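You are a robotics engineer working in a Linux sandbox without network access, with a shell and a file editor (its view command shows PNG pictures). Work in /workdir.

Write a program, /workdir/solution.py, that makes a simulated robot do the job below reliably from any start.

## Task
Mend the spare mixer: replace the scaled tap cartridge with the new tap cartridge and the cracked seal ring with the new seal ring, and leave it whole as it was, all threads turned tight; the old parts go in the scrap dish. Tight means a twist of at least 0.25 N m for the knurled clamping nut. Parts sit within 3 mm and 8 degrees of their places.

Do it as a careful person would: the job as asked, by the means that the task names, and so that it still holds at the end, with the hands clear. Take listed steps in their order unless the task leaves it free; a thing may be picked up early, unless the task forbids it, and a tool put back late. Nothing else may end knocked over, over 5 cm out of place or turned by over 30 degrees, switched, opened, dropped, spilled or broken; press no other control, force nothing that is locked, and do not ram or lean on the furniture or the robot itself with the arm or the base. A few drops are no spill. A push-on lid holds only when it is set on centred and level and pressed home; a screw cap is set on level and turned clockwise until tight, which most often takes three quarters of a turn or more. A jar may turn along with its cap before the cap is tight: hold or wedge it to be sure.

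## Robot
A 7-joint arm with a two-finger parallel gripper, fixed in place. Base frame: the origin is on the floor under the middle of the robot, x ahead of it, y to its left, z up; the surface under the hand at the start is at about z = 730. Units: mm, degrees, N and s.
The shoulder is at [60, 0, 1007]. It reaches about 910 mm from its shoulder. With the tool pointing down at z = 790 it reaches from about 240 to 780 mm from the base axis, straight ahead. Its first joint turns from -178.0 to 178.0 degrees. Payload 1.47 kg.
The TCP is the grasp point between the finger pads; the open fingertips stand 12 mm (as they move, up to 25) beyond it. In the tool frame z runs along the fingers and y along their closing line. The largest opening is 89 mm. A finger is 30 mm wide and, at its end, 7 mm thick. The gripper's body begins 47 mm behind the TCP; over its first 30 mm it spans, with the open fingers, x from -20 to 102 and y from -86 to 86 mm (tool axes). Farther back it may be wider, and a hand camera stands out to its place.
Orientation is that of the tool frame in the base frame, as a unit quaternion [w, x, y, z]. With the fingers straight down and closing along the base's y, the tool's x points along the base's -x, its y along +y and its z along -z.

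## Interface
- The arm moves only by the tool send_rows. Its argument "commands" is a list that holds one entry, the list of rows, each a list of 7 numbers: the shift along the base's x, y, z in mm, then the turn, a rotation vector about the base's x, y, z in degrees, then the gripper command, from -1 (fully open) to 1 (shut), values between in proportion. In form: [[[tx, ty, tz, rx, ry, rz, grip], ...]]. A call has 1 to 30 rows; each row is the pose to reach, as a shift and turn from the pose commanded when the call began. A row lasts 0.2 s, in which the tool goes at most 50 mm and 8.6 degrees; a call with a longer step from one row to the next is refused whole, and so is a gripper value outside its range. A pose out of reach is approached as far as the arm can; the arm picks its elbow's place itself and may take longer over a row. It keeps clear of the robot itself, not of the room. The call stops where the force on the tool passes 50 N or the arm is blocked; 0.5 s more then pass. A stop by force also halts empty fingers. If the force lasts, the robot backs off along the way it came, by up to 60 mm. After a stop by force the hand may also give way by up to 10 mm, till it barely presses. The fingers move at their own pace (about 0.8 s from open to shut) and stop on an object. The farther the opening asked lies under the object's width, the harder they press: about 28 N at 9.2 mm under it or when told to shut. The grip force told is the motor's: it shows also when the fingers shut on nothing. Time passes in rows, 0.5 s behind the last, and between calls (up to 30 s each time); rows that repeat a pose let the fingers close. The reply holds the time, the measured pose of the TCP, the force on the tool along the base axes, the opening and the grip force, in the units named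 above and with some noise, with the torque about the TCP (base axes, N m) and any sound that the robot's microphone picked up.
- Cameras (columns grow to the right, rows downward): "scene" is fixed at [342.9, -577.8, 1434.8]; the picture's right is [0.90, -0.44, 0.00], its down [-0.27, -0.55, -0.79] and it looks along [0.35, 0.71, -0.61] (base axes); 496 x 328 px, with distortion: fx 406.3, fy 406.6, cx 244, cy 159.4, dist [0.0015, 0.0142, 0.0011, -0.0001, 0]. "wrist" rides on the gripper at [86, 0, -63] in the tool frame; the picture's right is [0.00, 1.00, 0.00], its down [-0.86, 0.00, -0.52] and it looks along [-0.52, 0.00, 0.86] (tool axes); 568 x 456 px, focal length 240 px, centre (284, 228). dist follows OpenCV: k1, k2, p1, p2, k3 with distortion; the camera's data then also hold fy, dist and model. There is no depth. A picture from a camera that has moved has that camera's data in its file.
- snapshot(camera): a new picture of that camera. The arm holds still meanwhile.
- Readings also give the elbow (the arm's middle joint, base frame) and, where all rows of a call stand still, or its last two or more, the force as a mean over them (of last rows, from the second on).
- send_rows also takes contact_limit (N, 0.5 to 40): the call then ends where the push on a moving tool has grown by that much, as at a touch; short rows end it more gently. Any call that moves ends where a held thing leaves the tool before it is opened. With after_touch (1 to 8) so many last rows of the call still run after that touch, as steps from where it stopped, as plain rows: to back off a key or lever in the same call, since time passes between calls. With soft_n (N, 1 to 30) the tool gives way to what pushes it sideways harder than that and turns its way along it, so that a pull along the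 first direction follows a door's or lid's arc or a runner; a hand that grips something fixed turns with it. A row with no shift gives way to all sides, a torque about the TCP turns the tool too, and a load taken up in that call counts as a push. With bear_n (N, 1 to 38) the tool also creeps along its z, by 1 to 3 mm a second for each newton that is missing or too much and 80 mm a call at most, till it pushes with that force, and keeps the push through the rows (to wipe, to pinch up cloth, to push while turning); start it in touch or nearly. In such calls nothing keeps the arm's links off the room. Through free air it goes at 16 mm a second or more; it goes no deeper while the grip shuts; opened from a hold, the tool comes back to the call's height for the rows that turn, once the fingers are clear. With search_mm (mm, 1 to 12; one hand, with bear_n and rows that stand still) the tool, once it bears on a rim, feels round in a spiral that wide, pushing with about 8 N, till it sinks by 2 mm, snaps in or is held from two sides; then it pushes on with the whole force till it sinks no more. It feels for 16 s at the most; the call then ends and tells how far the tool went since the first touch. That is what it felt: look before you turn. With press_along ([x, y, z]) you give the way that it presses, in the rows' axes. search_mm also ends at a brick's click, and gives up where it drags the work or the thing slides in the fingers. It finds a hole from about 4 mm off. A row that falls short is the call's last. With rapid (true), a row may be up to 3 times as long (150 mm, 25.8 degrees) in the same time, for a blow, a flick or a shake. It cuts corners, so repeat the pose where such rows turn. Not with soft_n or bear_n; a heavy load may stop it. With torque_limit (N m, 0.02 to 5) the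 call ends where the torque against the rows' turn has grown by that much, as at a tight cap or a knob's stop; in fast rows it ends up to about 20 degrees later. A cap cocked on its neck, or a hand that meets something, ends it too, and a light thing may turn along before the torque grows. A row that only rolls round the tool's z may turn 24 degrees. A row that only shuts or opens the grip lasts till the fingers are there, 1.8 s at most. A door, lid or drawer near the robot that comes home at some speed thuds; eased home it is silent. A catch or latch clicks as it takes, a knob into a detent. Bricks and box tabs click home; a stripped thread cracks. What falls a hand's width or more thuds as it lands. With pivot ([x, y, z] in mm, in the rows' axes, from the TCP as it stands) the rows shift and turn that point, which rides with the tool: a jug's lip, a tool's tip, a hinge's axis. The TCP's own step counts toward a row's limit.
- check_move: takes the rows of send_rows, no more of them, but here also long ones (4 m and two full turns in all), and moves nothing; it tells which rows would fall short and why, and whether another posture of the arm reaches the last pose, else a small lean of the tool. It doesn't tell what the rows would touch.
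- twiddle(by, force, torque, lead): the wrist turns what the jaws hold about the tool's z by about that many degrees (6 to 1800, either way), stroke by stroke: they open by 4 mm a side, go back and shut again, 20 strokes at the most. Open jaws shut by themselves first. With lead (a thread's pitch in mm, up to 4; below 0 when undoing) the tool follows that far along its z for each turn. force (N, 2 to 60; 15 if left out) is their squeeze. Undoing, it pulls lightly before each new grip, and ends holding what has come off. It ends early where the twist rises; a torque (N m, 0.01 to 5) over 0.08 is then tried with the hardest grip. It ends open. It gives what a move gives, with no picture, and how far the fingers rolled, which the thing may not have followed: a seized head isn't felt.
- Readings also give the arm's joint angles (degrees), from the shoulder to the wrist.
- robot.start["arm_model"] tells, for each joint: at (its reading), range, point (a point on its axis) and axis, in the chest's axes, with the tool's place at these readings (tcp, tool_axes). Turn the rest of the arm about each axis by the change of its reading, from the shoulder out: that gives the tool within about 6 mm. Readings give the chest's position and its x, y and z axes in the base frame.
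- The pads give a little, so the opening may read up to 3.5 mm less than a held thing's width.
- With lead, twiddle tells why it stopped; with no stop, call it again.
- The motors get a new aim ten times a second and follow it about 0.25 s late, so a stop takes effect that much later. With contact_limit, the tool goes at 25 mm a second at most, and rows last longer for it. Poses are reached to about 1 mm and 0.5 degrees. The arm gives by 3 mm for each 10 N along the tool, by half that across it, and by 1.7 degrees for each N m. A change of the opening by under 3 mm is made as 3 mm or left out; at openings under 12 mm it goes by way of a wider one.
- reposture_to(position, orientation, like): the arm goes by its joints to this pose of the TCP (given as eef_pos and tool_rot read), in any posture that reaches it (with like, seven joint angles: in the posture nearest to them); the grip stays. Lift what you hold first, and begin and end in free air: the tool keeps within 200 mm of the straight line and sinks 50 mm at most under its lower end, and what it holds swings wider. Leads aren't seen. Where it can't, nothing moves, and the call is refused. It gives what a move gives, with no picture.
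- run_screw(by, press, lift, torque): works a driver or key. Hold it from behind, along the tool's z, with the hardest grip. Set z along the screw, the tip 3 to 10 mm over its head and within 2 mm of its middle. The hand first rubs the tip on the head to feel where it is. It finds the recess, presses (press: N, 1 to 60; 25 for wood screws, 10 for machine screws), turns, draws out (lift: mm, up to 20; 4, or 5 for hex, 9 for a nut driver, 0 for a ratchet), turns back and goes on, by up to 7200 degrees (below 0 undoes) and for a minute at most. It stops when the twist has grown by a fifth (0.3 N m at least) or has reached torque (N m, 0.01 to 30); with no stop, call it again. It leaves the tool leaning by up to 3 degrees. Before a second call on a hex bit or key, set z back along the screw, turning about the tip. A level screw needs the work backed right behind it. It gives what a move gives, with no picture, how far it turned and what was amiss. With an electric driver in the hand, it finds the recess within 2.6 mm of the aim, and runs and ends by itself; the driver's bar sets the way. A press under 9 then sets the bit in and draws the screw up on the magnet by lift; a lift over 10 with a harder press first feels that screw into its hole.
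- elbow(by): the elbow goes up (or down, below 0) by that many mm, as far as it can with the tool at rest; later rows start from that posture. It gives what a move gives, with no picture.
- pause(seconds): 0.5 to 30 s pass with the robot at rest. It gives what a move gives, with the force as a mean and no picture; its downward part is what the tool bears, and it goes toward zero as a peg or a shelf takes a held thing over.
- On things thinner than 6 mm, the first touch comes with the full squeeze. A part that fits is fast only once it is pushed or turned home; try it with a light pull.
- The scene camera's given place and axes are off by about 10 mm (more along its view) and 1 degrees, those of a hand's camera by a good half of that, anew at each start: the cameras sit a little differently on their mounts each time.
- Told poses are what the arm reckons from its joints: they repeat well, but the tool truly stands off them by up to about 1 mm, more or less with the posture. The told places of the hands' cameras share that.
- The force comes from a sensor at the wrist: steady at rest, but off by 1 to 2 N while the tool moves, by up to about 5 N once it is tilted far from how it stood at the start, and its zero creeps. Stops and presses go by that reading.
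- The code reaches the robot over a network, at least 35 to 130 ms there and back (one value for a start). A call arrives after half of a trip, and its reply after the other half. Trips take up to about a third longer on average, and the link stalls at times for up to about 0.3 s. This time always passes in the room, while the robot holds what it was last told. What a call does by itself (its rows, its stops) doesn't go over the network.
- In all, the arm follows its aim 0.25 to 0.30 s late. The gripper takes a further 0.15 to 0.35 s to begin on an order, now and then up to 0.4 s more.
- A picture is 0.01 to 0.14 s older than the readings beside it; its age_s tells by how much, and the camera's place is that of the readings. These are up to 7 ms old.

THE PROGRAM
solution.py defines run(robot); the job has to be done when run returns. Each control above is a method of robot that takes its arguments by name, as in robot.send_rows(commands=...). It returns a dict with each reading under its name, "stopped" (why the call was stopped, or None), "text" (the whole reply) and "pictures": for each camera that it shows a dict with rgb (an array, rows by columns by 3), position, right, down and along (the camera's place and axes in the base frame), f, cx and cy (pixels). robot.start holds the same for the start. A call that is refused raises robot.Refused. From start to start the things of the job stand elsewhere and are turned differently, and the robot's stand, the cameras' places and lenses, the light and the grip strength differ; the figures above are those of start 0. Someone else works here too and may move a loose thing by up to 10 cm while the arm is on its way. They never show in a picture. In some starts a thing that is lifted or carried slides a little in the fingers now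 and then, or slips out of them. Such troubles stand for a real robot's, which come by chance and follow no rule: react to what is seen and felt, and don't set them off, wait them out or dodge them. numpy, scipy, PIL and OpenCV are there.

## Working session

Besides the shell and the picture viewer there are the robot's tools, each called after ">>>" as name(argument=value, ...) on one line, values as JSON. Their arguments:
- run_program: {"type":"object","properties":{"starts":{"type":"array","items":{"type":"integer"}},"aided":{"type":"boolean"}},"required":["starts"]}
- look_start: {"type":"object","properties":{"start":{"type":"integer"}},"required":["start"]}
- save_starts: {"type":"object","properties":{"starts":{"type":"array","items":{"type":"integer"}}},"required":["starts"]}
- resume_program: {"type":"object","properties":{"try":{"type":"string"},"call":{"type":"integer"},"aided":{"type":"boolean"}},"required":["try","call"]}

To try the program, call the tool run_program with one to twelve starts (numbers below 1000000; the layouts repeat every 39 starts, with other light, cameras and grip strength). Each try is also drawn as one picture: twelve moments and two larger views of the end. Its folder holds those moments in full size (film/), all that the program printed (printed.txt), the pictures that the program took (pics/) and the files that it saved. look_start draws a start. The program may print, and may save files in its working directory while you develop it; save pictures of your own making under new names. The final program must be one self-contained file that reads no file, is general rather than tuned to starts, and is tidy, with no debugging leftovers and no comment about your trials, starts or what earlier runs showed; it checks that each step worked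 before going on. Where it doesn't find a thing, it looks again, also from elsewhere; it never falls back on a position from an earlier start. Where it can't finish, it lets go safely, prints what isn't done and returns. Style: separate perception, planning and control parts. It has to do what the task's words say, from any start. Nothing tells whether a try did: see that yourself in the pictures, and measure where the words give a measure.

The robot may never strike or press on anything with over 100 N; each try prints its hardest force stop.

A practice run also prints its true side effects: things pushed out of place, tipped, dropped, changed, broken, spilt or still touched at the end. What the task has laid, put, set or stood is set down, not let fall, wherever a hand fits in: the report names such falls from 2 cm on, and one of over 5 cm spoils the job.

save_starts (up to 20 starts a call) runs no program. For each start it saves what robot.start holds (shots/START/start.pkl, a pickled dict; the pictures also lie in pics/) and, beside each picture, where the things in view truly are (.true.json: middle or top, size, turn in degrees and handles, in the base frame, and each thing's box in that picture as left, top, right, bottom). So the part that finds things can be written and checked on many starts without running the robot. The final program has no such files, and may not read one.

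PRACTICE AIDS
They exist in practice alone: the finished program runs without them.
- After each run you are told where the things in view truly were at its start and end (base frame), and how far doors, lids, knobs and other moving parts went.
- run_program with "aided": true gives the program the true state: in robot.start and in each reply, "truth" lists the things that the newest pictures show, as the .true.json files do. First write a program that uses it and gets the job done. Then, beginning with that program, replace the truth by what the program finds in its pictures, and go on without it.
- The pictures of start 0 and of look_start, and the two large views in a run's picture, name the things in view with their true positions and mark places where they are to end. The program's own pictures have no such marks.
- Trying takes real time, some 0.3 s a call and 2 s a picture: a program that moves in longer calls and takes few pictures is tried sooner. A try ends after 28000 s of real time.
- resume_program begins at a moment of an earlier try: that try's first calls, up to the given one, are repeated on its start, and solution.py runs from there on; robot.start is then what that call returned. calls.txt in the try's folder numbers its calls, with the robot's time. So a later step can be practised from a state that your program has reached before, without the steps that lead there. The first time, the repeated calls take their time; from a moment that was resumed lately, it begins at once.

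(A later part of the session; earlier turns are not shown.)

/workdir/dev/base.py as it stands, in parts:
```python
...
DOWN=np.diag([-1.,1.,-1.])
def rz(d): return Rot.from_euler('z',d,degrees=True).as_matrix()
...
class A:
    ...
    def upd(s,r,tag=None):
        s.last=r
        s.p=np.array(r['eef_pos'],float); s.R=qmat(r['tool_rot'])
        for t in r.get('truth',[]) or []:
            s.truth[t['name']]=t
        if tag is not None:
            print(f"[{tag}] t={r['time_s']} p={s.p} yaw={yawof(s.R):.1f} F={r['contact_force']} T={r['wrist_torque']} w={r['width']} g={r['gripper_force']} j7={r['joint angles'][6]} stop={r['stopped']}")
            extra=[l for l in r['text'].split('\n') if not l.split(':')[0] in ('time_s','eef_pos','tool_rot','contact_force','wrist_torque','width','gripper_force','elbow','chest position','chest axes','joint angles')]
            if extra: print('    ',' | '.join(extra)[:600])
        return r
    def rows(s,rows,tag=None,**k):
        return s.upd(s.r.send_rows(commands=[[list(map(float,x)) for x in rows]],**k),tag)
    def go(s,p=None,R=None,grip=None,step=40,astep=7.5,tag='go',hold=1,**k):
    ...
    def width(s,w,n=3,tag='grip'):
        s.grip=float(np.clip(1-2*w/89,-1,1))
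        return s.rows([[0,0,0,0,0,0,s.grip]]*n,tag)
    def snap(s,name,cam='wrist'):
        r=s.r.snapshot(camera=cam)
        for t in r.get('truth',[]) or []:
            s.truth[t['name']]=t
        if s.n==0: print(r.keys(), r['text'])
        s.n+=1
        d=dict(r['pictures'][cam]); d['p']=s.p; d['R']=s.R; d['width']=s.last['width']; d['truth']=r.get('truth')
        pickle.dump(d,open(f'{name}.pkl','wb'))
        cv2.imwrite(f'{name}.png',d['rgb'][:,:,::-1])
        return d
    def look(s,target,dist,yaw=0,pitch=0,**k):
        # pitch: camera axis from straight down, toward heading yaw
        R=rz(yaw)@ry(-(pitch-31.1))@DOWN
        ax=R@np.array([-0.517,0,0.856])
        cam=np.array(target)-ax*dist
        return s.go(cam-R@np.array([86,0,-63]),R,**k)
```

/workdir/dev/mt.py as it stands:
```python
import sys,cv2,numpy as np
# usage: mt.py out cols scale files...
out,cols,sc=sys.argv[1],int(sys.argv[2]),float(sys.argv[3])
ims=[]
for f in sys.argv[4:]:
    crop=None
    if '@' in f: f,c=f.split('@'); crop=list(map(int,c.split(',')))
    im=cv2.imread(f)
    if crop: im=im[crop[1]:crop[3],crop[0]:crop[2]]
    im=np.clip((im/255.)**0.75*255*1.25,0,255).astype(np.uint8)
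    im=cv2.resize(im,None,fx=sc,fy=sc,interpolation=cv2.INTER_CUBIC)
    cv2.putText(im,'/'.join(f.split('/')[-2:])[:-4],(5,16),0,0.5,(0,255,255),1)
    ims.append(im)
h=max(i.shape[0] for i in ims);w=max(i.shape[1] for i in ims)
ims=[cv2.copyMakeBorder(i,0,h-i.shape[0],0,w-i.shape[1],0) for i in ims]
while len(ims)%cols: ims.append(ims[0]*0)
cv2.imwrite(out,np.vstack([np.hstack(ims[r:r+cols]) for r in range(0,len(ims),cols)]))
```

View /workdir/tmp/a.png

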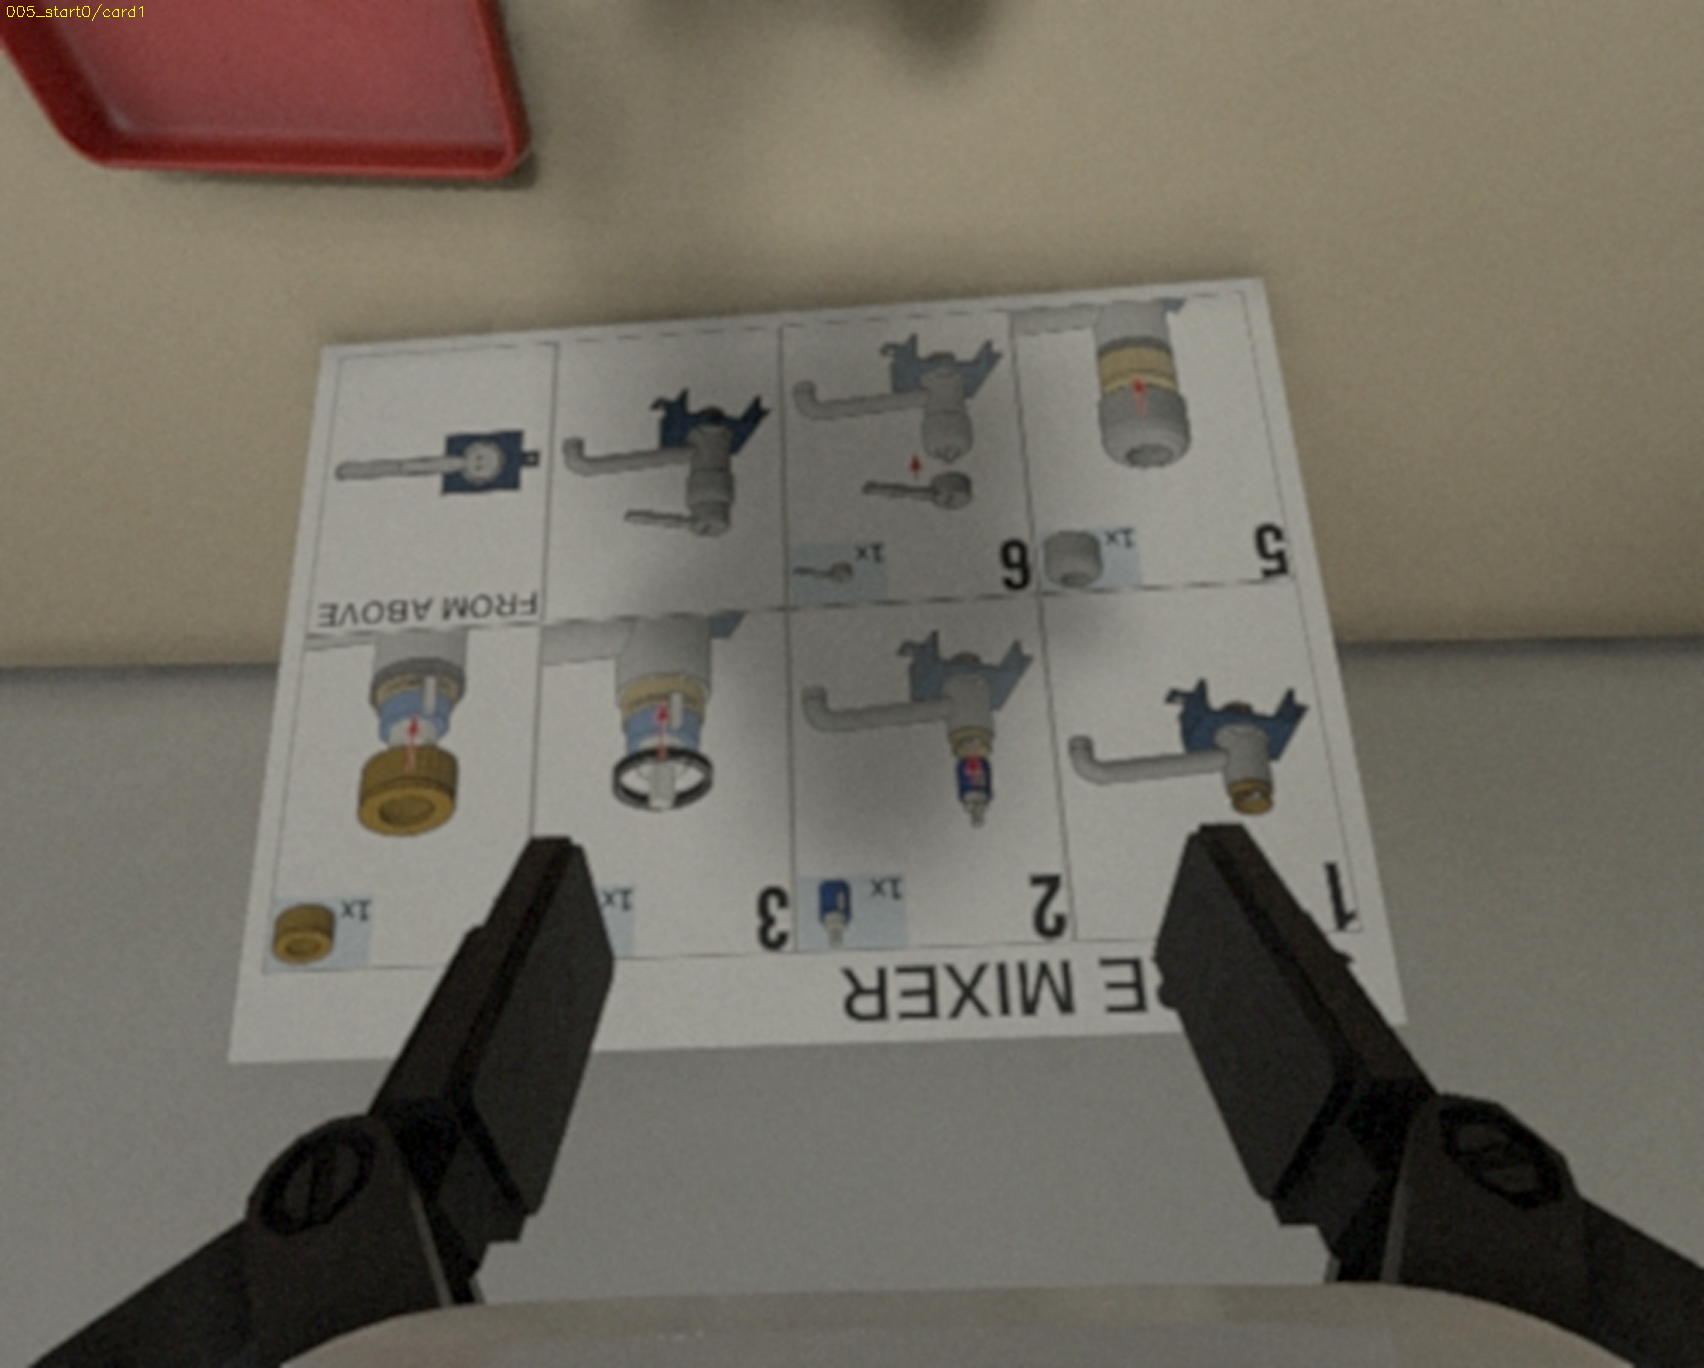

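View /workdir/tmp/b.png

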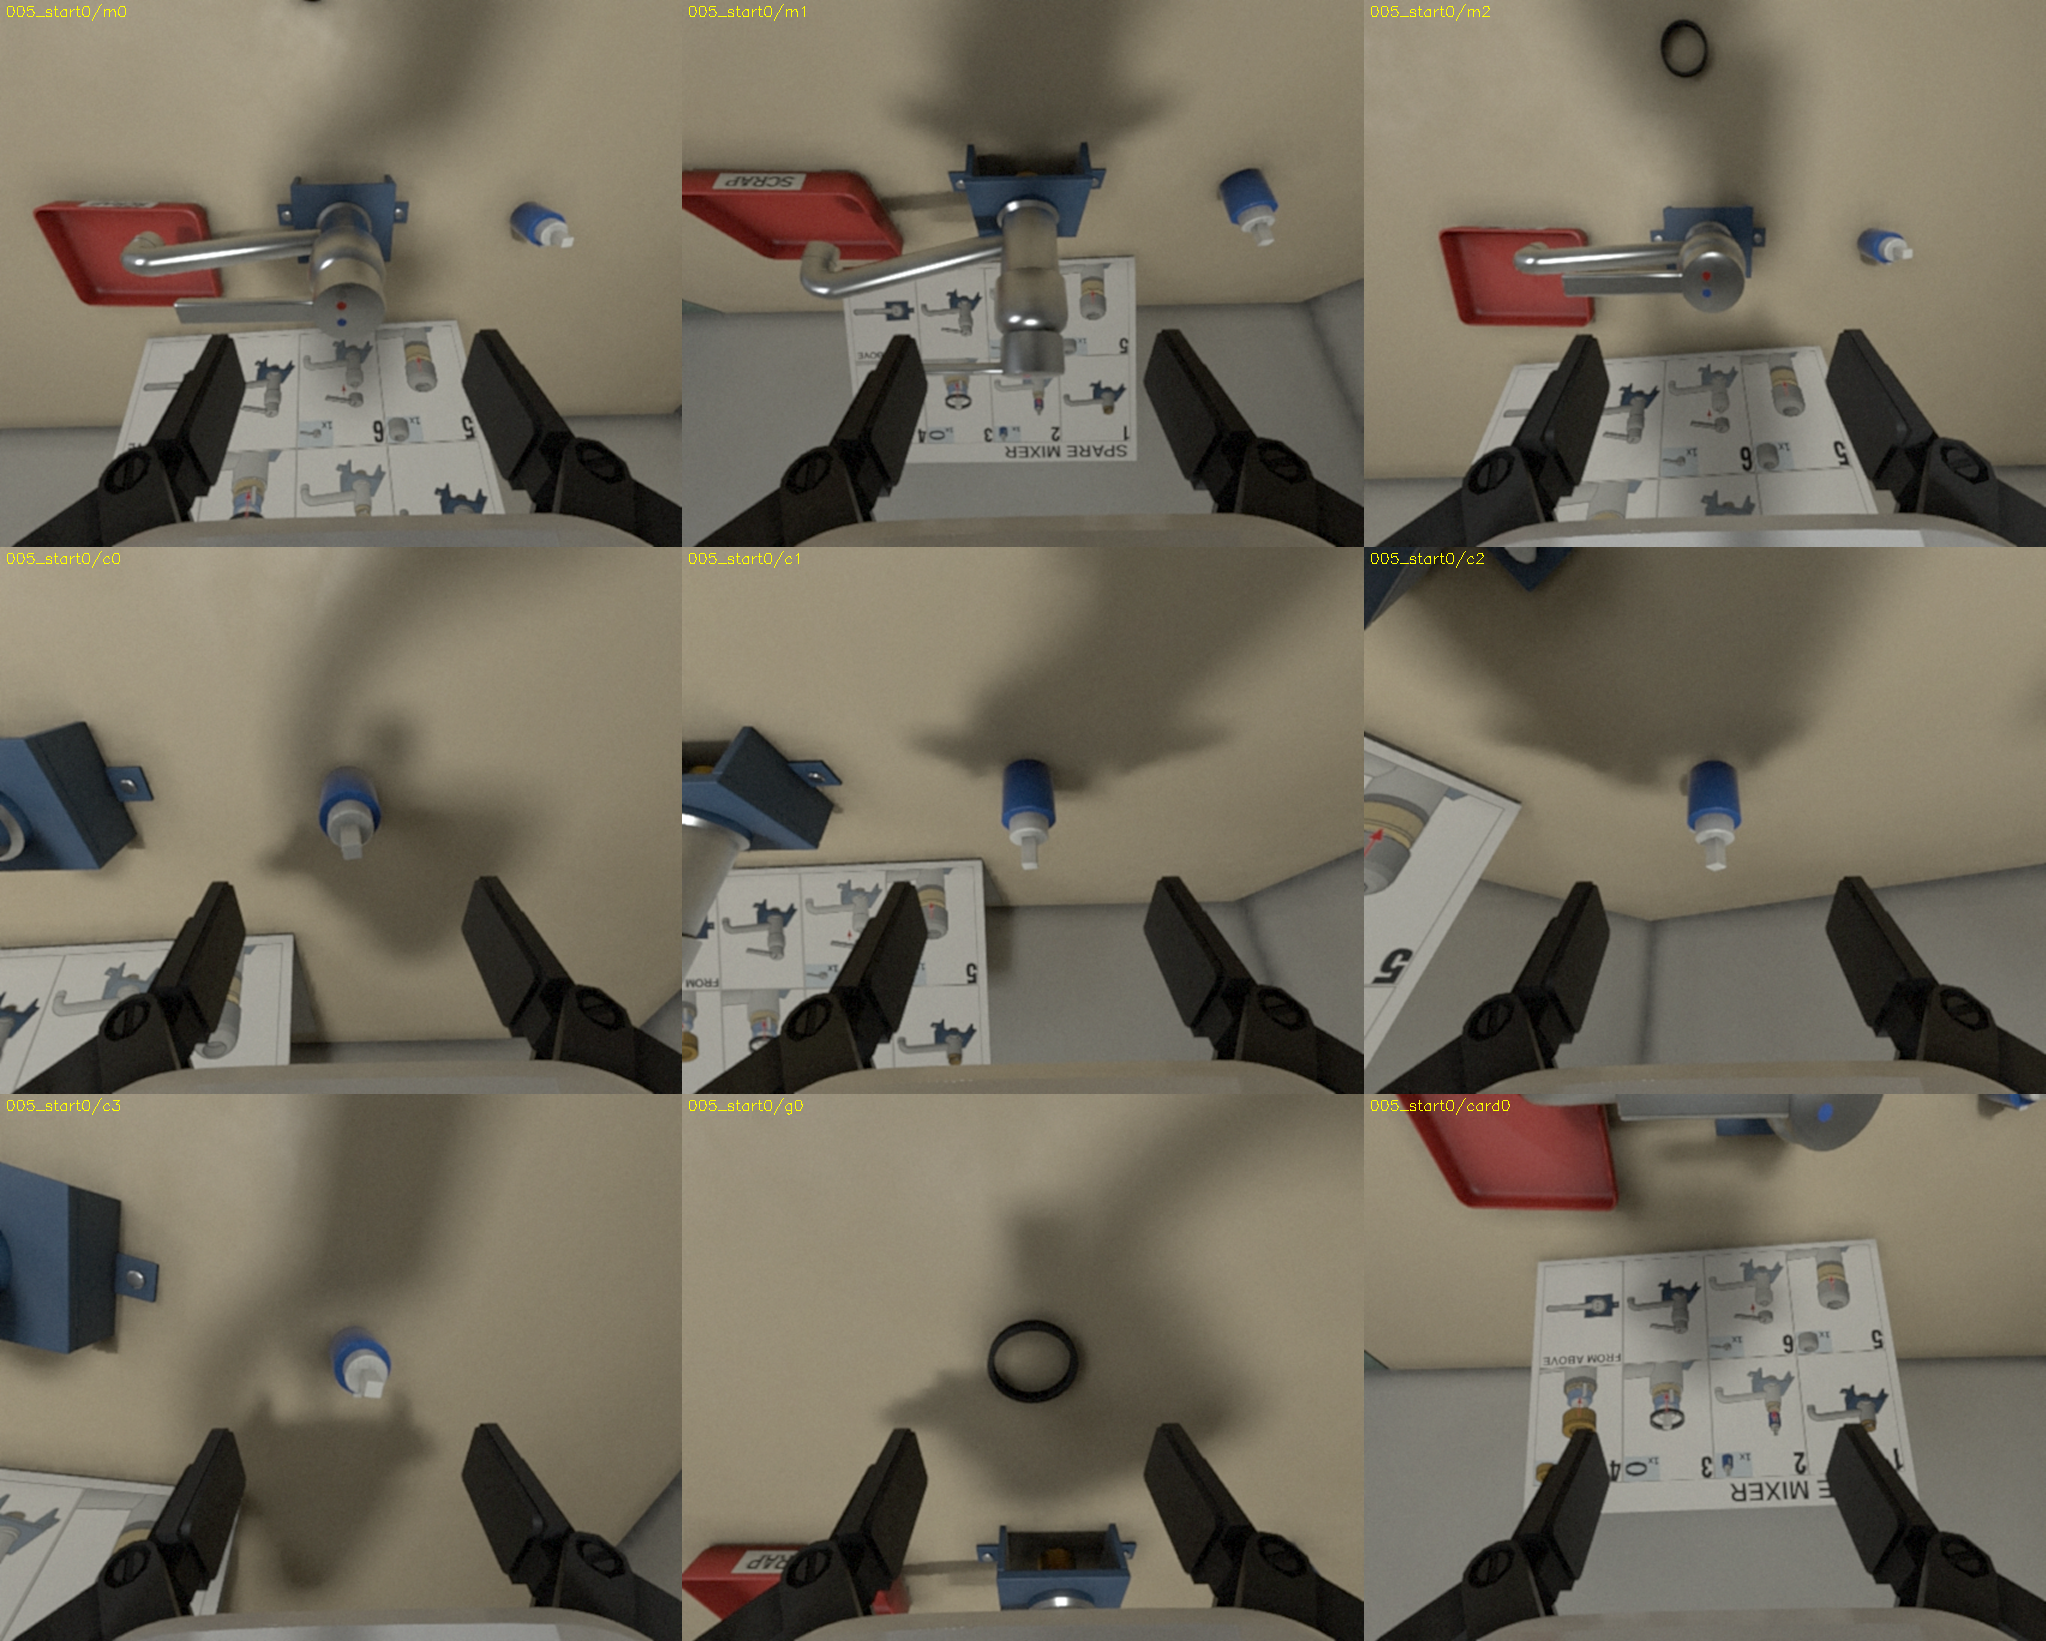

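```bash
cd /workdir; python3 - <<'E'
s=open('dev/base.py').read()
s=s.replace("'joint angles')]","'joint angles') and not l.startswith('joints allow')]")
s=s.replace("        if s.n==0: print(r.keys(), r['text'])\n","")
s+='''    def tr(s,*names):
        for n,t in s.truth.items():
            if not names or any(k in n for k in names): print('   TRUTH',{k:v for k,v in t.items() if k!='box'})
    def touch(s,dz,lim=5,tag='touch',step=2):
        n=int(np.ceil(abs(dz)/step))
        return s.rows([[0,0,dz*(i+1)/n,0,0,0,s.grip] for i in range(n)],tag,contact_limit=lim)
'''
open('dev/base.py','w').write(s)
E
cat > dev/e2.py <<'E'
def run(robot):
    a=A(robot)
    T=a.truth
    m=np.array(T['dome cover']['centre'])
    R=rz(90)@DOWN
    a.go([520,-100,900],R)
    for w in [89,70,55,45,35,20,0]:
        a.go([520,-100,765],R); a.width(w)
        a.touch(-30,3,step=1)
        a.upd(robot.pause(seconds=0.5),'pause')
    a.go([520,-100,980],R,grip=-1)
    a.go([m[0],m[1],980],R); a.snap('h0')
    a.width(65)
    a.go([m[0],m[1],900],R); a.snap('h1')
    a.width(0); a.snap('h2')
    for i in range(8):
        a.rows([[0,0,1.5,0,0,0,1],[0,0,3,0,0,0,1]],'pull')
    a.go([m[0],m[1],980],R); a.snap('h3'); a.tr()
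E
cat dev/base.py dev/e2.py > solution.py
```

```text
(no output)
```

>>> run_program(starts=[0], aided=true)

```text
start 0: the program ran to its end; ended at 76 s after 47 calls; force stops 0; side effects: tap handle is still touched; picture: runs/006_start0/film.png
truly, at the start (base frame, mm): new tap cartridge middle [674.0, 258.0, 764.0], turned 98.0 degrees; new seal ring middle [471.0, 36.0, 734.0], turned 53.0 degrees; dome cover middle [665.0, 58.0, 854.0], turned -90.0 degrees; tap handle middle [665.0, 19.0, 889.0], turned -90.0 degrees; scrap dish top [706.0, -168.0, 734.0], turned -92.0 degrees
truly, at the end (base frame, mm): new tap cartridge middle [674.0, 258.0, 764.0], turned 98.0 degrees; new seal ring middle [471.0, 36.0, 734.0], turned 53.0 degrees; dome cover middle [665.0, 58.0, 854.0], turned -90.0 degrees; tap handle middle [665.0, 19.0, 968.0], turned -90.0 degrees; scaled tap cartridge middle [664.0, 58.0, 856.0], turned -90.0 degrees; scrap dish top [706.0, -168.0, 734.0], turned -92.0 degrees; tap leaflet middle [921.0, 2.0, 863.0], turned -87.0 degrees; scrap dish middle [706.0, -168.0, 744.0], turned -92.0 degrees
5.5  58.1 979.2] yaw=89.7 F=[0.0, 0.2, -0.6] T=[-0.03, 0.01, 0.0] w=88.3 g=0.1 j7=104.8 stop=None
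[grip] t=62.0 p=[665.4  57.8 979.3] yaw=89.7 F=[0.2, -0.1, -0.4] T=[0.01, 0.04, 0.0] w=64.3 g=0.1 j7=104.8 stop=None
     mean force: [0.22, -0.05, -0.4]
[go] t=63.3 p=[664.7  57.9 900.3] yaw=90.2 F=[0.0, 0.0, -0.1] T=[0.0, 0.0, 0.0] w=64.3 g=0.0 j7=105.5 stop=None
[grip] t=65.8 p=[664.7  58.  900.6] yaw=90.2 F=[-0.1, 0.1, -0.1] T=[-0.02, -0.01, 0.0] w=43.9 g=28.1 j7=105.5 stop=None
     mean force: [-0.03, 0.0, -0.17]
[pull] t=66.9 p=[664.7  58.  900.6] yaw=90.2 F=[2.0, 0.3, -6.3] T=[0.02, -0.08, -0.01] w=43.9 g=27.6 j7=105.5 stop=None
[pull] t=68.0 p=[664.9  57.8 907. ] yaw=90.2 F=[0.3, 0.1, -1.3] T=[-0.01, 0.05, 0.0] w=43.9 g=27.4 j7=105.3 stop=None
     heard: pop
[pull] t=69.0 p=[664.8  57.9 908.9] yaw=90.2 F=[0.2, 0.2, -1.7] T=[0.0, 0.02, -0.01] w=43.9 g=27.6 j7=105.3 stop=None
[pull] t=70.0 p=[664.9  58.5 912.2] yaw=90.2 F=[0.3, -0.7, -1.8] T=[0.02, 0.08, -0.01] w=43.9 g=27.3 j7=105.3 stop=None
[pull] t=71.1 p=[664.8  58.5 915.2] yaw=90.2 F=[0.0, -0.1, -1.7] T=[0.04, 0.01, 0.0] w=43.9 g=27.3 j7=105.1 stop=None
[pull] t=72.1 p=[665.   58.2 919. ] yaw=90.2 F=[0.3, 0.1, -1.7] T=[-0.01, 0.05, 0.0] w=43.9 g=27.5 j7=105.0 stop=None
[pull] t=73.1 p=[665.   58.2 921.7] yaw=90.2 F=[0.2, 0.0, -1.7] T=[0.02, 0.03, 0.0] w=43.9 g=27.6 j7=104.9 stop=None
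[pull] t=74.2 p=[665.1  58.2 924.3] yaw=90.2 F=[0.1, -0.1, -1.9] T=[0.03, 0.01, 0.0] w=43.9 g=27.9 j7=104.9 stop=None
[go] t=75.4 p=[664.6  58.5 980.2] yaw=90.2 F=[0.3, -0.1, -1.3] T=[0.03, 0.04, -0.01] w=43.9 g=27.7 j7=104.5 stop=None
   TRUTH {'name': 'new tap cartridge', 'centre': [674.0, 258.0, 764.0], 'size': [35.0, 37.0, 68.0], 'yaw': 98.0, 'tilt': 0, 'foot_top_z': [730.0, 798.0]}
   TRUTH {'name': 'new seal ring', 'centre': [471.0, 36.0, 734.0], 'size': [47.0, 47.0, 8.0], 'yaw': 53.0, 'tilt': 0, 'foot_top_z': [730.0, 738.0]}
   TRUTH {'name': 'dome cover', 'centre': [665.0, 58.0, 854.0], 'size': [53.0, 53.0, 41.0], 'yaw': -90.0, 'tilt': 0, 'foot_top_z': [834.0, 875.0]}
   TRUTH {'name': 'tap handle', 'centre': [665.0, 19.0, 968.0], 'size': [122.0, 44.0, 26.0], 'yaw': -90.0, 'tilt': 0, 'foot_top_z': [955.0, 982.0]}
   TRUTH {'name': 'scrap dish', 'centre': [706.0, -168.0, 744.0], 'size': [160.0, 120.0, 28.0], 'yaw': -92.0, 'tilt': 0, 'foot_top_z': [730.0, 758.0]}
   TRUTH {'name': 'tap leaflet', 'centre': [921.0, 2.0, 863.0], 'size': [420.0, 193.0, 265.0], 'yaw': -87.0, 'tilt': 0, 'foot_top_z': [730.0, 995.0]}
```

```bash
cd /workdir; R=runs/006_start0; head -50 $R/printed.txt | cut -c1-220; tail -8 $R/calls.txt; python3 dev/mt.py tmp/b.png 2 1.5 $R/{h0,h1,h2,h3}.png
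```

```text
[go] t=3.2 p=[519.  -99.7 900.4] yaw=90.2 F=[-0.1, 0.0, 0.0] T=[-0.01, -0.01, -0.01] w=88.8 g=0.0 j7=80.0 stop=None
[go] t=4.9 p=[ 520.4 -100.6  764.1] yaw=90.0 F=[0.2, -0.3, -0.2] T=[0.03, 0.02, 0.0] w=88.8 g=0.1 j7=89.8 stop=None
[grip] t=6.1 p=[ 520.6 -100.6  764.5] yaw=90.0 F=[0.2, -0.3, -0.2] T=[0.03, 0.02, 0.0] w=88.8 g=0.0 j7=89.8 stop=None
     mean force: [0.15, -0.17, -0.24]
[touch] t=11.6 p=[ 520.8 -100.4  742. ] yaw=90.0 F=[0.3, -0.2, 0.3] T=[0.03, 0.06, 0.0] w=88.8 g=0.0 j7=91.5 stop=stopped in row 25: the force on the tool changed by as much as was asked; the commanded pose now lies on t
     stopped in row 25: the force on the tool changed by as much as was asked; the commanded pose now lies on the row's line, as far along as the tool got
[pause] t=12.7 p=[ 520.8 -100.4  742. ] yaw=90.2 F=[0.6, -0.3, 0.4] T=[0.03, 0.08, 0.0] w=88.8 g=0.0 j7=91.5 stop=None
     mean force: [0.45, -0.24, 0.36]
[go] t=13.7 p=[519.7 -99.9 765.1] yaw=89.5 F=[0.0, -0.2, -0.1] T=[0.02, 0.01, 0.0] w=88.8 g=0.1 j7=89.3 stop=None
[grip] t=15.3 p=[519.8 -99.9 765.2] yaw=89.5 F=[0.1, 0.0, -0.2] T=[0.01, 0.02, 0.0] w=70.1 g=0.1 j7=89.3 stop=None
     mean force: [0.08, -0.09, -0.18]
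[touch] t=19.8 p=[520.4 -99.9 748.7] yaw=89.5 F=[-0.2, 0.0, 0.5] T=[-0.01, 0.06, -0.01] w=70.1 g=0.0 j7=90.5 stop=stopped in row 20: the force on the tool changed by as much as was asked; the commanded pose now lies on t
     stopped in row 20: the force on the tool changed by as much as was asked; the commanded pose now lies on the row's line, as far along as the tool got
[pause] t=20.9 p=[520.5 -99.9 748.7] yaw=89.5 F=[-0.1, -0.1, 0.3] T=[0.0, 0.05, 0.0] w=70.1 g=0.8 j7=90.5 stop=None
     mean force: [-0.1, -0.16, 0.32]
[go] t=21.9 p=[519.4 -99.9 764.9] yaw=90.1 F=[0.3, 0.0, -0.1] T=[-0.01, 0.05, 0.0] w=70.1 g=0.0 j7=89.3 stop=None
[grip] t=23.5 p=[519.4 -99.9 764.9] yaw=90.1 F=[0.6, 0.0, -0.3] T=[0.0, 0.09, 0.0] w=54.7 g=0.1 j7=89.3 stop=None
     mean force: [0.41, 0.08, -0.24]
[touch] t=27.2 p=[ 519.7 -100.1  751.9] yaw=90.1 F=[0.2, 0.1, 0.0] T=[-0.01, 0.02, 0.01] w=54.7 g=0.2 j7=90.2 stop=stopped in row 15: the force on the tool changed by as much as was asked; the commanded pose now lies on 
     stopped in row 15: the force on the tool changed by as much as was asked; the commanded pose now lies on the row's line, as far along as the tool got
[pause] t=28.2 p=[ 519.6 -100.1  751.9] yaw=90.1 F=[0.0, 0.0, -0.2] T=[0.0, 0.0, 0.0] w=54.7 g=0.2 j7=90.2 stop=None
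     mean force: [0.12, 0.03, -0.17]
[go] t=29.3 p=[519.7 -99.7 764.9] yaw=90.1 F=[0.1, 0.0, -0.4] T=[0.0, 0.02, 0.0] w=54.7 g=0.1 j7=89.1 stop=None
[grip] t=31.3 p=[519.8 -99.6 764.9] yaw=90.1 F=[0.0, 0.0, -0.2] T=[0.0, 0.01, 0.0] w=44.9 g=0.0 j7=89.1 stop=None
     mean force: [-0.13, -0.13, -0.28]
[touch] t=34.7 p=[ 520.2 -100.1  753.5] yaw=90.1 F=[0.1, -0.1, 0.2] T=[0.0, 0.03, 0.0] w=44.9 g=0.1 j7=89.9 stop=stopped in row 14: the force on the tool changed by as much as was asked; the commanded pose now lies on th
     stopped in row 14: the force on the tool changed by as much as was asked; the commanded pose now lies on the row's line, as far along as the tool got
[pause] t=35.7 p=[ 520.2 -100.1  753.5] yaw=90.1 F=[0.1, -0.1, 0.0] T=[0.02, 0.02, 0.0] w=44.9 g=0.1 j7=89.9 stop=None
     mean force: [0.19, -0.1, -0.08]
[go] t=36.8 p=[519.2 -99.7 764.8] yaw=90.1 F=[0.2, -0.3, -0.2] T=[0.05, 0.04, -0.01] w=44.9 g=0.2 j7=89.0 stop=None
[grip] t=38.4 p=[519.3 -99.7 764.8] yaw=90.1 F=[0.1, -0.1, -0.1] T=[0.02, 0.02, 0.0] w=34.8 g=0.0 j7=89.0 stop=None
     mean force: [0.04, -0.22, -0.11]
[touch] t=41.5 p=[ 519.6 -100.   754.4] yaw=90.1 F=[0.1, 0.0, 0.1] T=[-0.01, 0.04, 0.0] w=34.8 g=0.2 j7=89.6 stop=stopped in row 13: the force on the tool changed by as much as was asked; the commanded pose now lies on t
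     stopped in row 13: the force on the tool changed by as much as was asked; the commanded pose now lies on the row's line, as far along as the tool got
[pause] t=42.6 p=[ 519.6 -100.   754.4] yaw=90.1 F=[0.1, 0.2, -0.3] T=[-0.02, 0.03, 0.0] w=34.8 g=0.1 j7=89.7 stop=None
     mean force: [0.25, 0.06, -0.16]
[go] t=43.6 p=[519.4 -99.9 764.6] yaw=90.1 F=[0.1, 0.1, -0.5] T=[-0.01, 0.01, 0.0] w=34.8 g=0.1 j7=88.8 stop=None
[grip] t=45.2 p=[519.4 -99.9 764.6] yaw=90.1 F=[0.0, 0.1, -0.5] T=[-0.02, 0.0, 0.0] w=19.9 g=0.1 j7=88.8 stop=None
     mean force: [0.09, 0.1, -0.34]
[touch] t=48.3 p=[519.9 -99.9 755.1] yaw=90.1 F=[-0.1, 0.2, 0.3] T=[-0.04, 0.0, -0.01] w=19.9 g=0.1 j7=89.5 stop=stopped in row 13: the force on the tool changed by as much as was asked; the commanded pose now lies on th
     stopped in row 13: the force on the tool changed by as much as was asked; the commanded pose now lies on the row's line, as far along as the tool got
[pause] t=49.4 p=[519.9 -99.9 755.1] yaw=90.1 F=[-0.1, 0.0, 0.1] T=[0.02, -0.01, -0.01] w=19.9 g=0.2 j7=89.5 stop=None
     mean force: [-0.03, 0.17, 0.07]
[go] t=50.4 p=[ 519.6 -100.1  765. ] yaw=90.0 F=[0.2, 0.0, -0.2] T=[0.0, 0.03, -0.01] w=19.9 g=0.1 j7=88.7 stop=None
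[grip] t=52.1 p=[ 519.6 -100.3  765. ] yaw=90.0 F=[0.2, -0.1, -0.4] T=[0.01, 0.04, 0.0] w=0.0 g=22.9 j7=88.0 stop=None
     mean force: [0.19, -0.03, -0.42]
[touch] t=55.2 p=[ 520.  -100.5  754.2] yaw=90.1 F=[-0.1, 0.1, 0.3] T=[0.0, 0.01, 0.0] w=0.0 g=23.0 j7=88.7 stop=stopped in row 13: the force on the tool changed by as much as was asked; the commanded pose now lies on th
     stopped in row 13: the force on the tool changed by as much as was asked; the commanded pose now lies on the row's line, as far along as the tool got
[pause] t=56.3 p=[ 520.  -100.5  754.2] yaw=90.0 F=[0.2, 0.2, 0.3] T=[-0.01, 0.01, 0.0] w=0.0 g=22.5 j7=88.7 stop=None
     mean force: [0.06, 0.14, 0.27]
40 69.0 s send_rows
41 70.0 s send_rows
42 71.1 s send_rows
43 72.1 s send_rows
44 73.1 s send_rows
45 74.2 s send_rows
46 75.4 s send_rows
47 75.5 s snapshot
```

View /workdir/tmp/b.png

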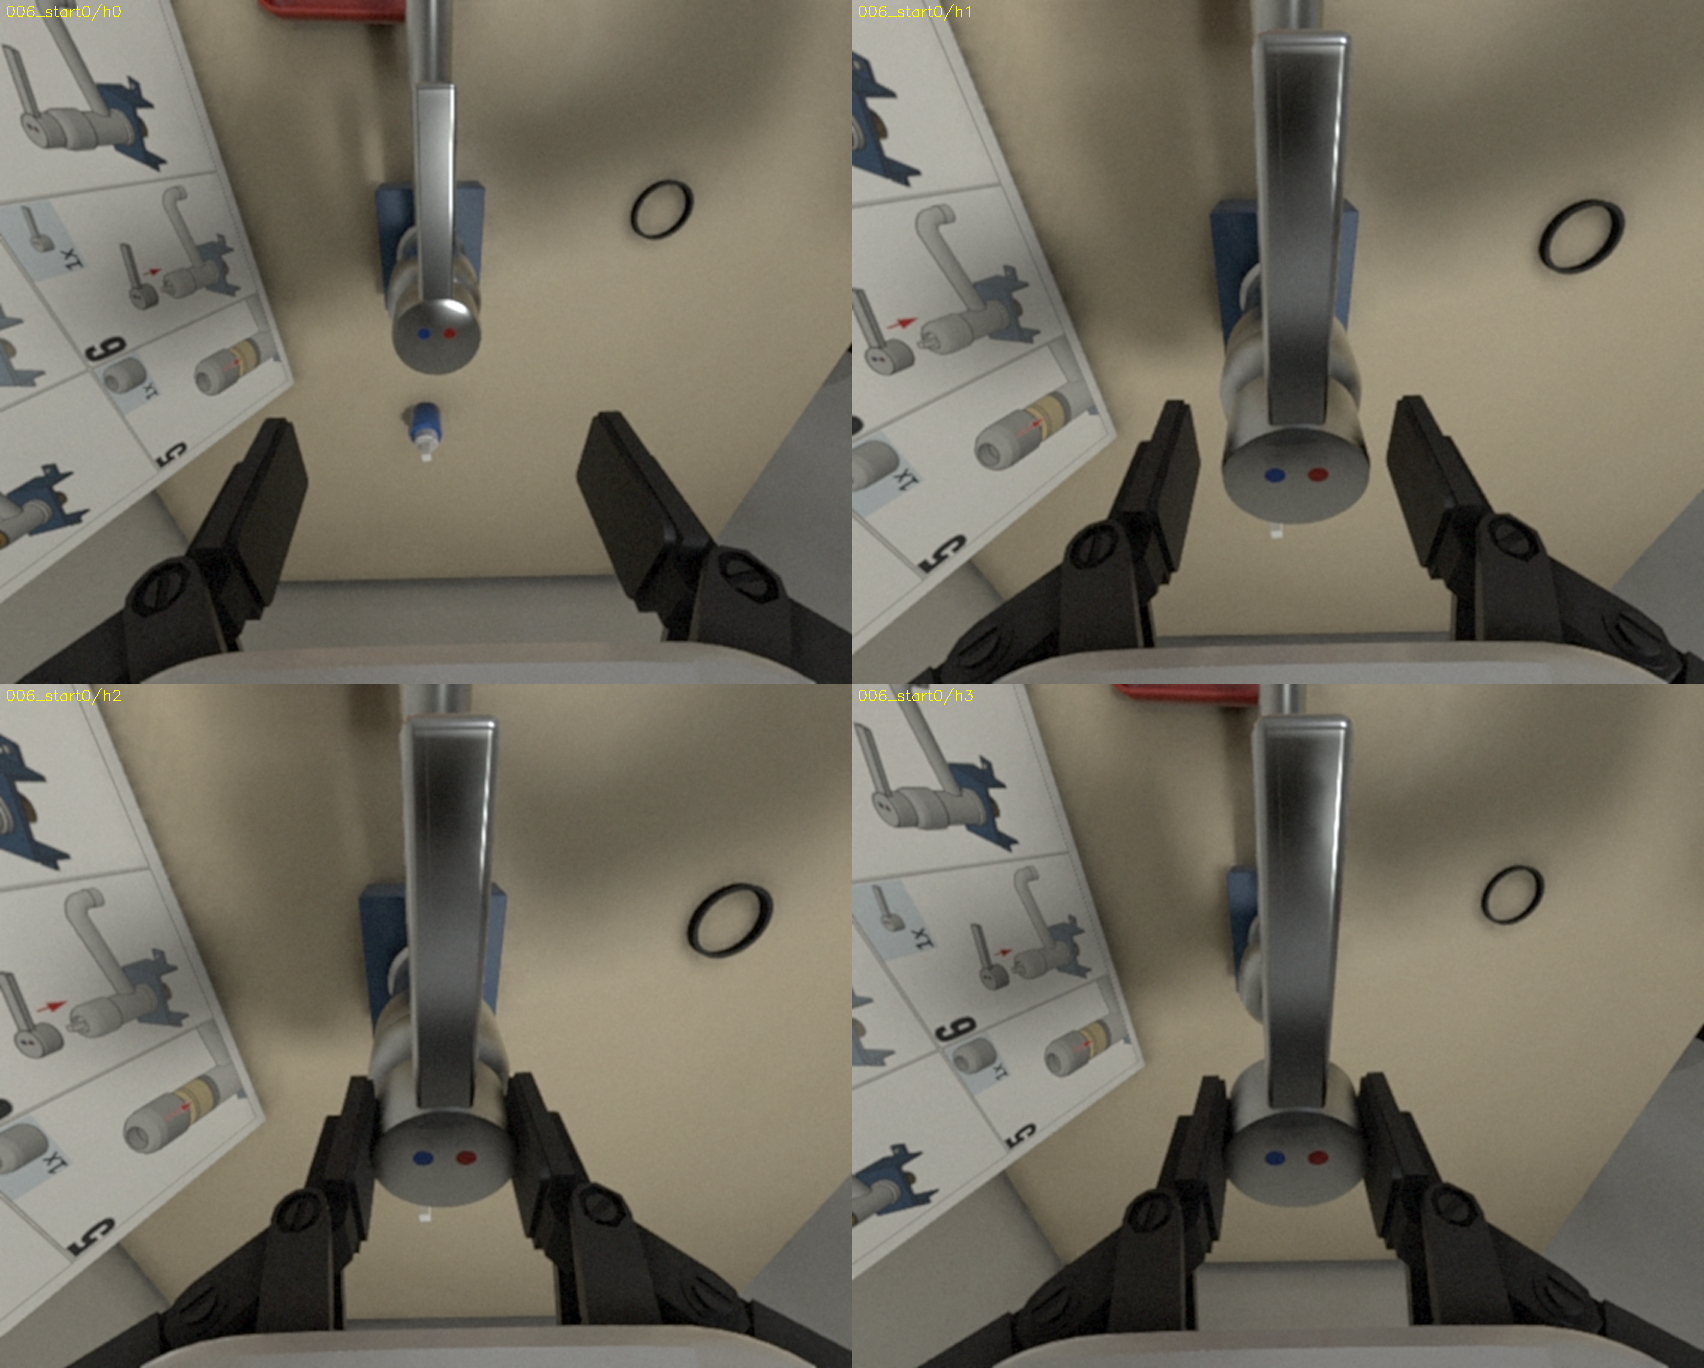

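```bash
cd /workdir; cat > dev/e3.py <<'E'
def run(robot):
    a=A(robot,1)
    m=np.array([665,58,854.])
    R=rz(90)@DOWN
    a.go([520,-100,980],R)
    a.go([520,-100,765],R); a.touch(-20,3)
    a.width(60); a.go([520,-100,850],R); a.snap('p0')
    a.go([520,-100,960],R); a.width(89)
    a.go([m[0],m[1],950],R); a.snap('d0')
    a.look(m,170,90,65); a.snap('d1'); a.tr()
    a.go([m[0],m[1],950],R)
    a.width(75)
    a.go([m[0],m[1],862],R); a.snap('d2')
    a.width(0); a.snap('d3')
    for i in range(5):
        a.rows([[0,0,1,0,0,0,1],[0,0,2,0,0,0,1]],'pull')
    a.go([m[0],m[1],960],R); a.snap('d4')
    a.go([400,-100,960],R)
    a.go([400,-100,770],R); a.touch(-25,3)
    a.width(70); a.go([400,-100,850],R); a.snap('p1')
    a.go([400,-100,960],R); a.width(89)
    a.go([m[0],m[1],930],R); a.snap('n0')
    a.look(m,150,90,65); a.snap('n1'); a.tr()
    a.look(m,150,30,70); a.snap('n2'); a.tr()
    a.go([m[0],m[1],930],R)
E
cat dev/base.py dev/e3.py > solution.py
```

```text
(no output)
```

>>> resume_program(try="runs/006_start0", call=46, aided=true)

```text
start 0: the program ran to its end; ended at 129 s after 40 calls; force stops 0; side effects: none; picture: runs/007_start0/film.png
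truly, at the start (base frame, mm): new tap cartridge middle [674.0, 258.0, 764.0], turned 98.0 degrees; new seal ring middle [471.0, 36.0, 734.0], turned 53.0 degrees; dome cover middle [665.0, 58.0, 854.0], turned -90.0 degrees; tap handle middle [665.0, 19.0, 889.0], turned -90.0 degrees; scrap dish top [706.0, -168.0, 734.0], turned -92.0 degrees
truly, at the end (base frame, mm): new tap cartridge middle [674.0, 258.0, 764.0], turned 98.0 degrees; new seal ring middle [471.0, 36.0, 734.0], turned 53.0 degrees; knurled clamping nut middle [665.0, 58.0, 852.0], turned -90.0 degrees; dome cover middle [401.0, -100.0, 750.0], turned -90.0 degrees; tap handle middle [520.0, -140.0, 743.0], turned -90.0 degrees; scaled tap cartridge middle [664.0, 58.0, 856.0], turned -90.0 degrees; cracked seal ring middle [665.0, 58.0, 836.0], turned -90.0 degrees; scrap dish top [706.0, -168.0, 734.0], turned -92.0 degrees; tap leaflet middle [921.0, 2.0, 863.0], turned -87.0 degrees; scrap dish middle [706.0, -168.0, 744.0], turned -92.0 degrees
ap handle', 'centre': [520.0, -140.0, 743.0], 'size': [122.0, 44.0, 26.0], 'yaw': -90.0, 'tilt': 0, 'foot_top_z': [730.0, 756.0]}
   TRUTH {'name': 'scrap dish', 'centre': [706.0, -168.0, 744.0], 'size': [160.0, 120.0, 28.0], 'yaw': -92.0, 'tilt': 0, 'foot_top_z': [730.0, 758.0]}
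   TRUTH {'name': 'tap leaflet', 'centre': [921.0, 2.0, 863.0], 'size': [420.0, 193.0, 265.0], 'yaw': -87.0, 'tilt': 0, 'foot_top_z': [730.0, 995.0]}
   TRUTH {'name': 'scaled tap cartridge', 'centre': [664.0, 58.0, 856.0], 'size': [35.0, 37.0, 68.0], 'yaw': -90.0, 'tilt': 0, 'foot_top_z': [822.0, 890.0]}
   TRUTH {'name': 'knurled clamping nut', 'centre': [665.0, 58.0, 852.0], 'size': [46.0, 46.0, 23.0], 'yaw': -90.0, 'tilt': 0, 'foot_top_z': [841.0, 864.0]}
   TRUTH {'name': 'cracked seal ring', 'centre': [665.0, 58.0, 836.0], 'size': [47.0, 47.0, 8.0], 'yaw': -90.0, 'tilt': 0, 'foot_top_z': [832.0, 840.0]}
[go] t=126.2 p=[634.7  40.5 910.6] yaw=30.1 F=[-0.1, -0.2, 0.0] T=[0.0, -0.01, 0.0] w=88.8 g=0.1 j7=108.3 stop=None
   TRUTH {'name': 'new tap cartridge', 'centre': [674.0, 258.0, 764.0], 'size': [35.0, 37.0, 68.0], 'yaw': 98.0, 'tilt': 0, 'foot_top_z': [730.0, 798.0]}
   TRUTH {'name': 'new seal ring', 'centre': [471.0, 36.0, 734.0], 'size': [47.0, 47.0, 8.0], 'yaw': 53.0, 'tilt': 0, 'foot_top_z': [730.0, 738.0]}
   TRUTH {'name': 'dome cover', 'centre': [401.0, -100.0, 750.0], 'size': [53.0, 53.0, 41.0], 'yaw': -90.0, 'tilt': 0, 'foot_top_z': [730.0, 771.0]}
   TRUTH {'name': 'tap handle', 'centre': [520.0, -140.0, 743.0], 'size': [122.0, 44.0, 26.0], 'yaw': -90.0, 'tilt': 0, 'foot_top_z': [730.0, 756.0]}
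   TRUTH {'name': 'scrap dish', 'centre': [706.0, -168.0, 744.0], 'size': [160.0, 120.0, 28.0], 'yaw': -92.0, 'tilt': 0, 'foot_top_z': [730.0, 758.0]}
   TRUTH {'name': 'tap leaflet', 'centre': [921.0, 2.0, 863.0], 'size': [420.0, 193.0, 265.0], 'yaw': -87.0, 'tilt': 0, 'foot_top_z': [730.0, 995.0]}
   TRUTH {'name': 'scaled tap cartridge', 'centre': [664.0, 58.0, 856.0], 'size': [35.0, 37.0, 68.0], 'yaw': -90.0, 'tilt': 0, 'foot_top_z': [822.0, 890.0]}
   TRUTH {'name': 'knurled clamping nut', 'centre': [665.0, 58.0, 852.0], 'size': [46.0, 46.0, 23.0], 'yaw': -90.0, 'tilt': 0, 'foot_top_z': [841.0, 864.0]}
   TRUTH {'name': 'cracked seal ring', 'centre': [665.0, 58.0, 836.0], 'size': [47.0, 47.0, 8.0], 'yaw': -90.0, 'tilt': 0, 'foot_top_z': [832.0, 840.0]}
[go] t=129.1 p=[665.3  58.3 929.4] yaw=89.8 F=[0.1, -0.2, 0.0] T=[0.02, 0.01, -0.01] w=88.8 g=0.0 j7=105.7 stop=None
```

```bash
cd /workdir; R=runs/007_start0; grep -v TRUTH $R/printed.txt | cut -c1-150; tail -3 $R/calls.txt; python3 dev/mt.py tmp/b.png 3 1.2 $R/{p0,d0,d1,d2,d3,d4,n0,n1,n2}.png
```

```text
[go] t=77.4 p=[ 520.2 -100.   980.3] yaw=89.8 F=[0.2, -0.2, -1.8] T=[0.05, 0.04, -0.01] w=43.9 g=28.1 j7=77.9 stop=None
[go] t=79.5 p=[ 519.8 -100.   764.6] yaw=89.8 F=[-0.2, -0.2, -1.4] T=[0.03, -0.02, 0.0] w=43.9 g=27.4 j7=89.1 stop=None
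[touch] t=81.5 p=[ 520.4 -100.7  754.8] yaw=89.8 F=[-0.2, 0.3, 0.0] T=[-0.01, -0.02, 0.0] w=43.9 g=27.5 j7=89.8 stop=stopped in row 8: the force on th
     stopped in row 8: the force on the tool changed by as much as was asked; the commanded pose now lies on the row's line, as far along as the tool 
[grip] t=83.2 p=[ 520.5 -100.7  754.8] yaw=89.8 F=[0.1, 0.2, 0.1] T=[-0.03, 0.01, 0.0] w=60.0 g=0.0 j7=89.8 stop=None
     mean force: [0.03, 0.21, 0.0]
[go] t=84.6 p=[519.6 -99.4 850. ] yaw=90.5 F=[-0.1, 0.2, -0.4] T=[-0.03, -0.02, -0.01] w=60.0 g=0.2 j7=82.3 stop=None
[go] t=86.2 p=[519.6 -99.8 960.3] yaw=89.8 F=[0.0, 0.2, -0.3] T=[-0.03, 0.0, 0.0] w=60.0 g=0.0 j7=78.2 stop=None
[grip] t=88.0 p=[519.6 -99.8 960.2] yaw=89.8 F=[0.1, 0.2, -0.2] T=[-0.03, 0.02, 0.0] w=88.8 g=0.0 j7=78.2 stop=None
     mean force: [0.09, 0.18, -0.17]
[go] t=90.0 p=[665.2  57.7 949.1] yaw=89.8 F=[0.4, -0.1, 0.1] T=[0.03, 0.07, -0.01] w=88.8 g=0.1 j7=105.2 stop=None
[go] t=92.0 p=[665.4  10.1 922.2] yaw=90.1 F=[0.2, 0.2, 0.1] T=[-0.03, 0.03, 0.02] w=88.8 g=0.1 j7=80.4 stop=None
[go] t=93.9 p=[665.   58.4 949.7] yaw=89.9 F=[0.1, 0.0, -0.2] T=[0.01, 0.02, 0.0] w=88.8 g=0.0 j7=105.0 stop=None
[grip] t=95.7 p=[664.9  58.4 949.6] yaw=89.9 F=[0.0, 0.1, 0.0] T=[-0.01, 0.0, 0.0] w=74.9 g=0.1 j7=104.9 stop=None
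     mean force: [0.03, 0.12, -0.01]
[go] t=97.1 p=[664.4  58.  861.6] yaw=89.9 F=[0.1, 0.2, -0.1] T=[-0.03, 0.02, 0.0] w=74.9 g=0.1 j7=107.2 stop=None
[grip] t=99.1 p=[664.6  58.  862. ] yaw=89.9 F=[0.1, 0.0, 0.0] T=[0.0, 0.02, -0.01] w=52.8 g=27.8 j7=107.2 stop=None
     mean force: [0.17, -0.01, -0.08]
[pull] t=100.2 p=[664.6  58.  862. ] yaw=89.9 F=[1.6, 0.0, -4.5] T=[0.05, -0.02, -0.01] w=52.8 g=27.0 j7=107.2 stop=None
[pull] t=101.2 p=[664.8  57.7 866.3] yaw=89.9 F=[0.1, 0.2, -0.2] T=[-0.03, 0.02, -0.01] w=52.8 g=27.8 j7=107.1 stop=None
     heard: pop
[pull] t=102.2 p=[664.8  58.  868.4] yaw=89.9 F=[0.3, 0.0, -0.5] T=[0.0, 0.05, 0.0] w=52.8 g=28.0 j7=107.0 stop=None
[pull] t=103.3 p=[664.7  58.  870.4] yaw=89.9 F=[-0.1, 0.2, -0.4] T=[-0.02, -0.01, 0.01] w=52.8 g=27.9 j7=107.0 stop=None
[pull] t=104.3 p=[665.   58.1 872.4] yaw=89.9 F=[-0.1, 0.0, -0.3] T=[0.0, 0.0, -0.01] w=52.8 g=27.9 j7=106.9 stop=None
[go] t=105.8 p=[665.   58.3 959.9] yaw=90.3 F=[0.3, 0.2, -0.6] T=[-0.03, 0.04, -0.01] w=52.8 g=27.8 j7=104.1 stop=None
[go] t=108.3 p=[ 399.3 -100.4  959.6] yaw=89.8 F=[0.2, 0.3, -0.3] T=[-0.04, 0.04, 0.0] w=52.8 g=27.4 j7=66.3 stop=None
[go] t=110.1 p=[400.2 -99.9 770.1] yaw=89.8 F=[0.0, 0.2, -0.3] T=[-0.03, 0.0, -0.01] w=52.8 g=27.8 j7=76.1 stop=None
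[touch] t=112.5 p=[ 400.9 -100.   758.2] yaw=89.8 F=[0.4, -0.1, 0.7] T=[0.02, 0.03, -0.01] w=52.8 g=26.8 j7=78.1 stop=stopped in row 9: the force on t
     stopped in row 9: the force on the tool changed by as much as was asked; the commanded pose now lies on the row's line, as far along as the tool 
[grip] t=114.3 p=[ 400.9 -100.   758.2] yaw=89.8 F=[0.2, 0.1, 0.2] T=[-0.02, 0.03, 0.0] w=70.1 g=0.1 j7=78.1 stop=None
     mean force: [0.19, -0.11, 0.2]
[go] t=115.7 p=[400.4 -99.7 849.9] yaw=90.3 F=[-0.1, 0.2, -0.3] T=[-0.04, -0.01, -0.01] w=70.3 g=0.1 j7=67.6 stop=None
[go] t=117.2 p=[ 399.  -100.2  960.5] yaw=89.8 F=[-0.1, 0.0, -0.2] T=[-0.01, 0.01, -0.01] w=70.1 g=0.0 j7=66.8 stop=None
[grip] t=119.1 p=[ 399.1 -100.2  960.6] yaw=89.8 F=[0.0, -0.1, 0.1] T=[0.02, 0.01, 0.0] w=88.8 g=0.0 j7=66.8 stop=None
     mean force: [0.04, -0.12, -0.1]
[go] t=121.5 p=[665.3  58.1 928.6] yaw=89.8 F=[-0.2, 0.1, 0.1] T=[-0.01, -0.03, -0.01] w=88.8 g=0.1 j7=105.8 stop=None
[go] t=123.5 p=[665.   28.  914.1] yaw=90.3 F=[0.8, -0.1, 0.0] T=[0.02, 0.1, 0.06] w=88.8 g=0.0 j7=81.7 stop=None
[go] t=126.2 p=[634.7  40.5 910.6] yaw=30.1 F=[-0.1, -0.2, 0.0] T=[0.0, -0.01, 0.0] w=88.8 g=0.1 j7=108.3 stop=None
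[go] t=129.1 p=[665.3  58.3 929.4] yaw=89.8 F=[0.1, -0.2, 0.0] T=[0.02, 0.01, -0.01] w=88.8 g=0.0 j7=105.7 stop=None
84 126.2 s send_rows
85 126.2 s snapshot
86 129.1 s send_rows
```

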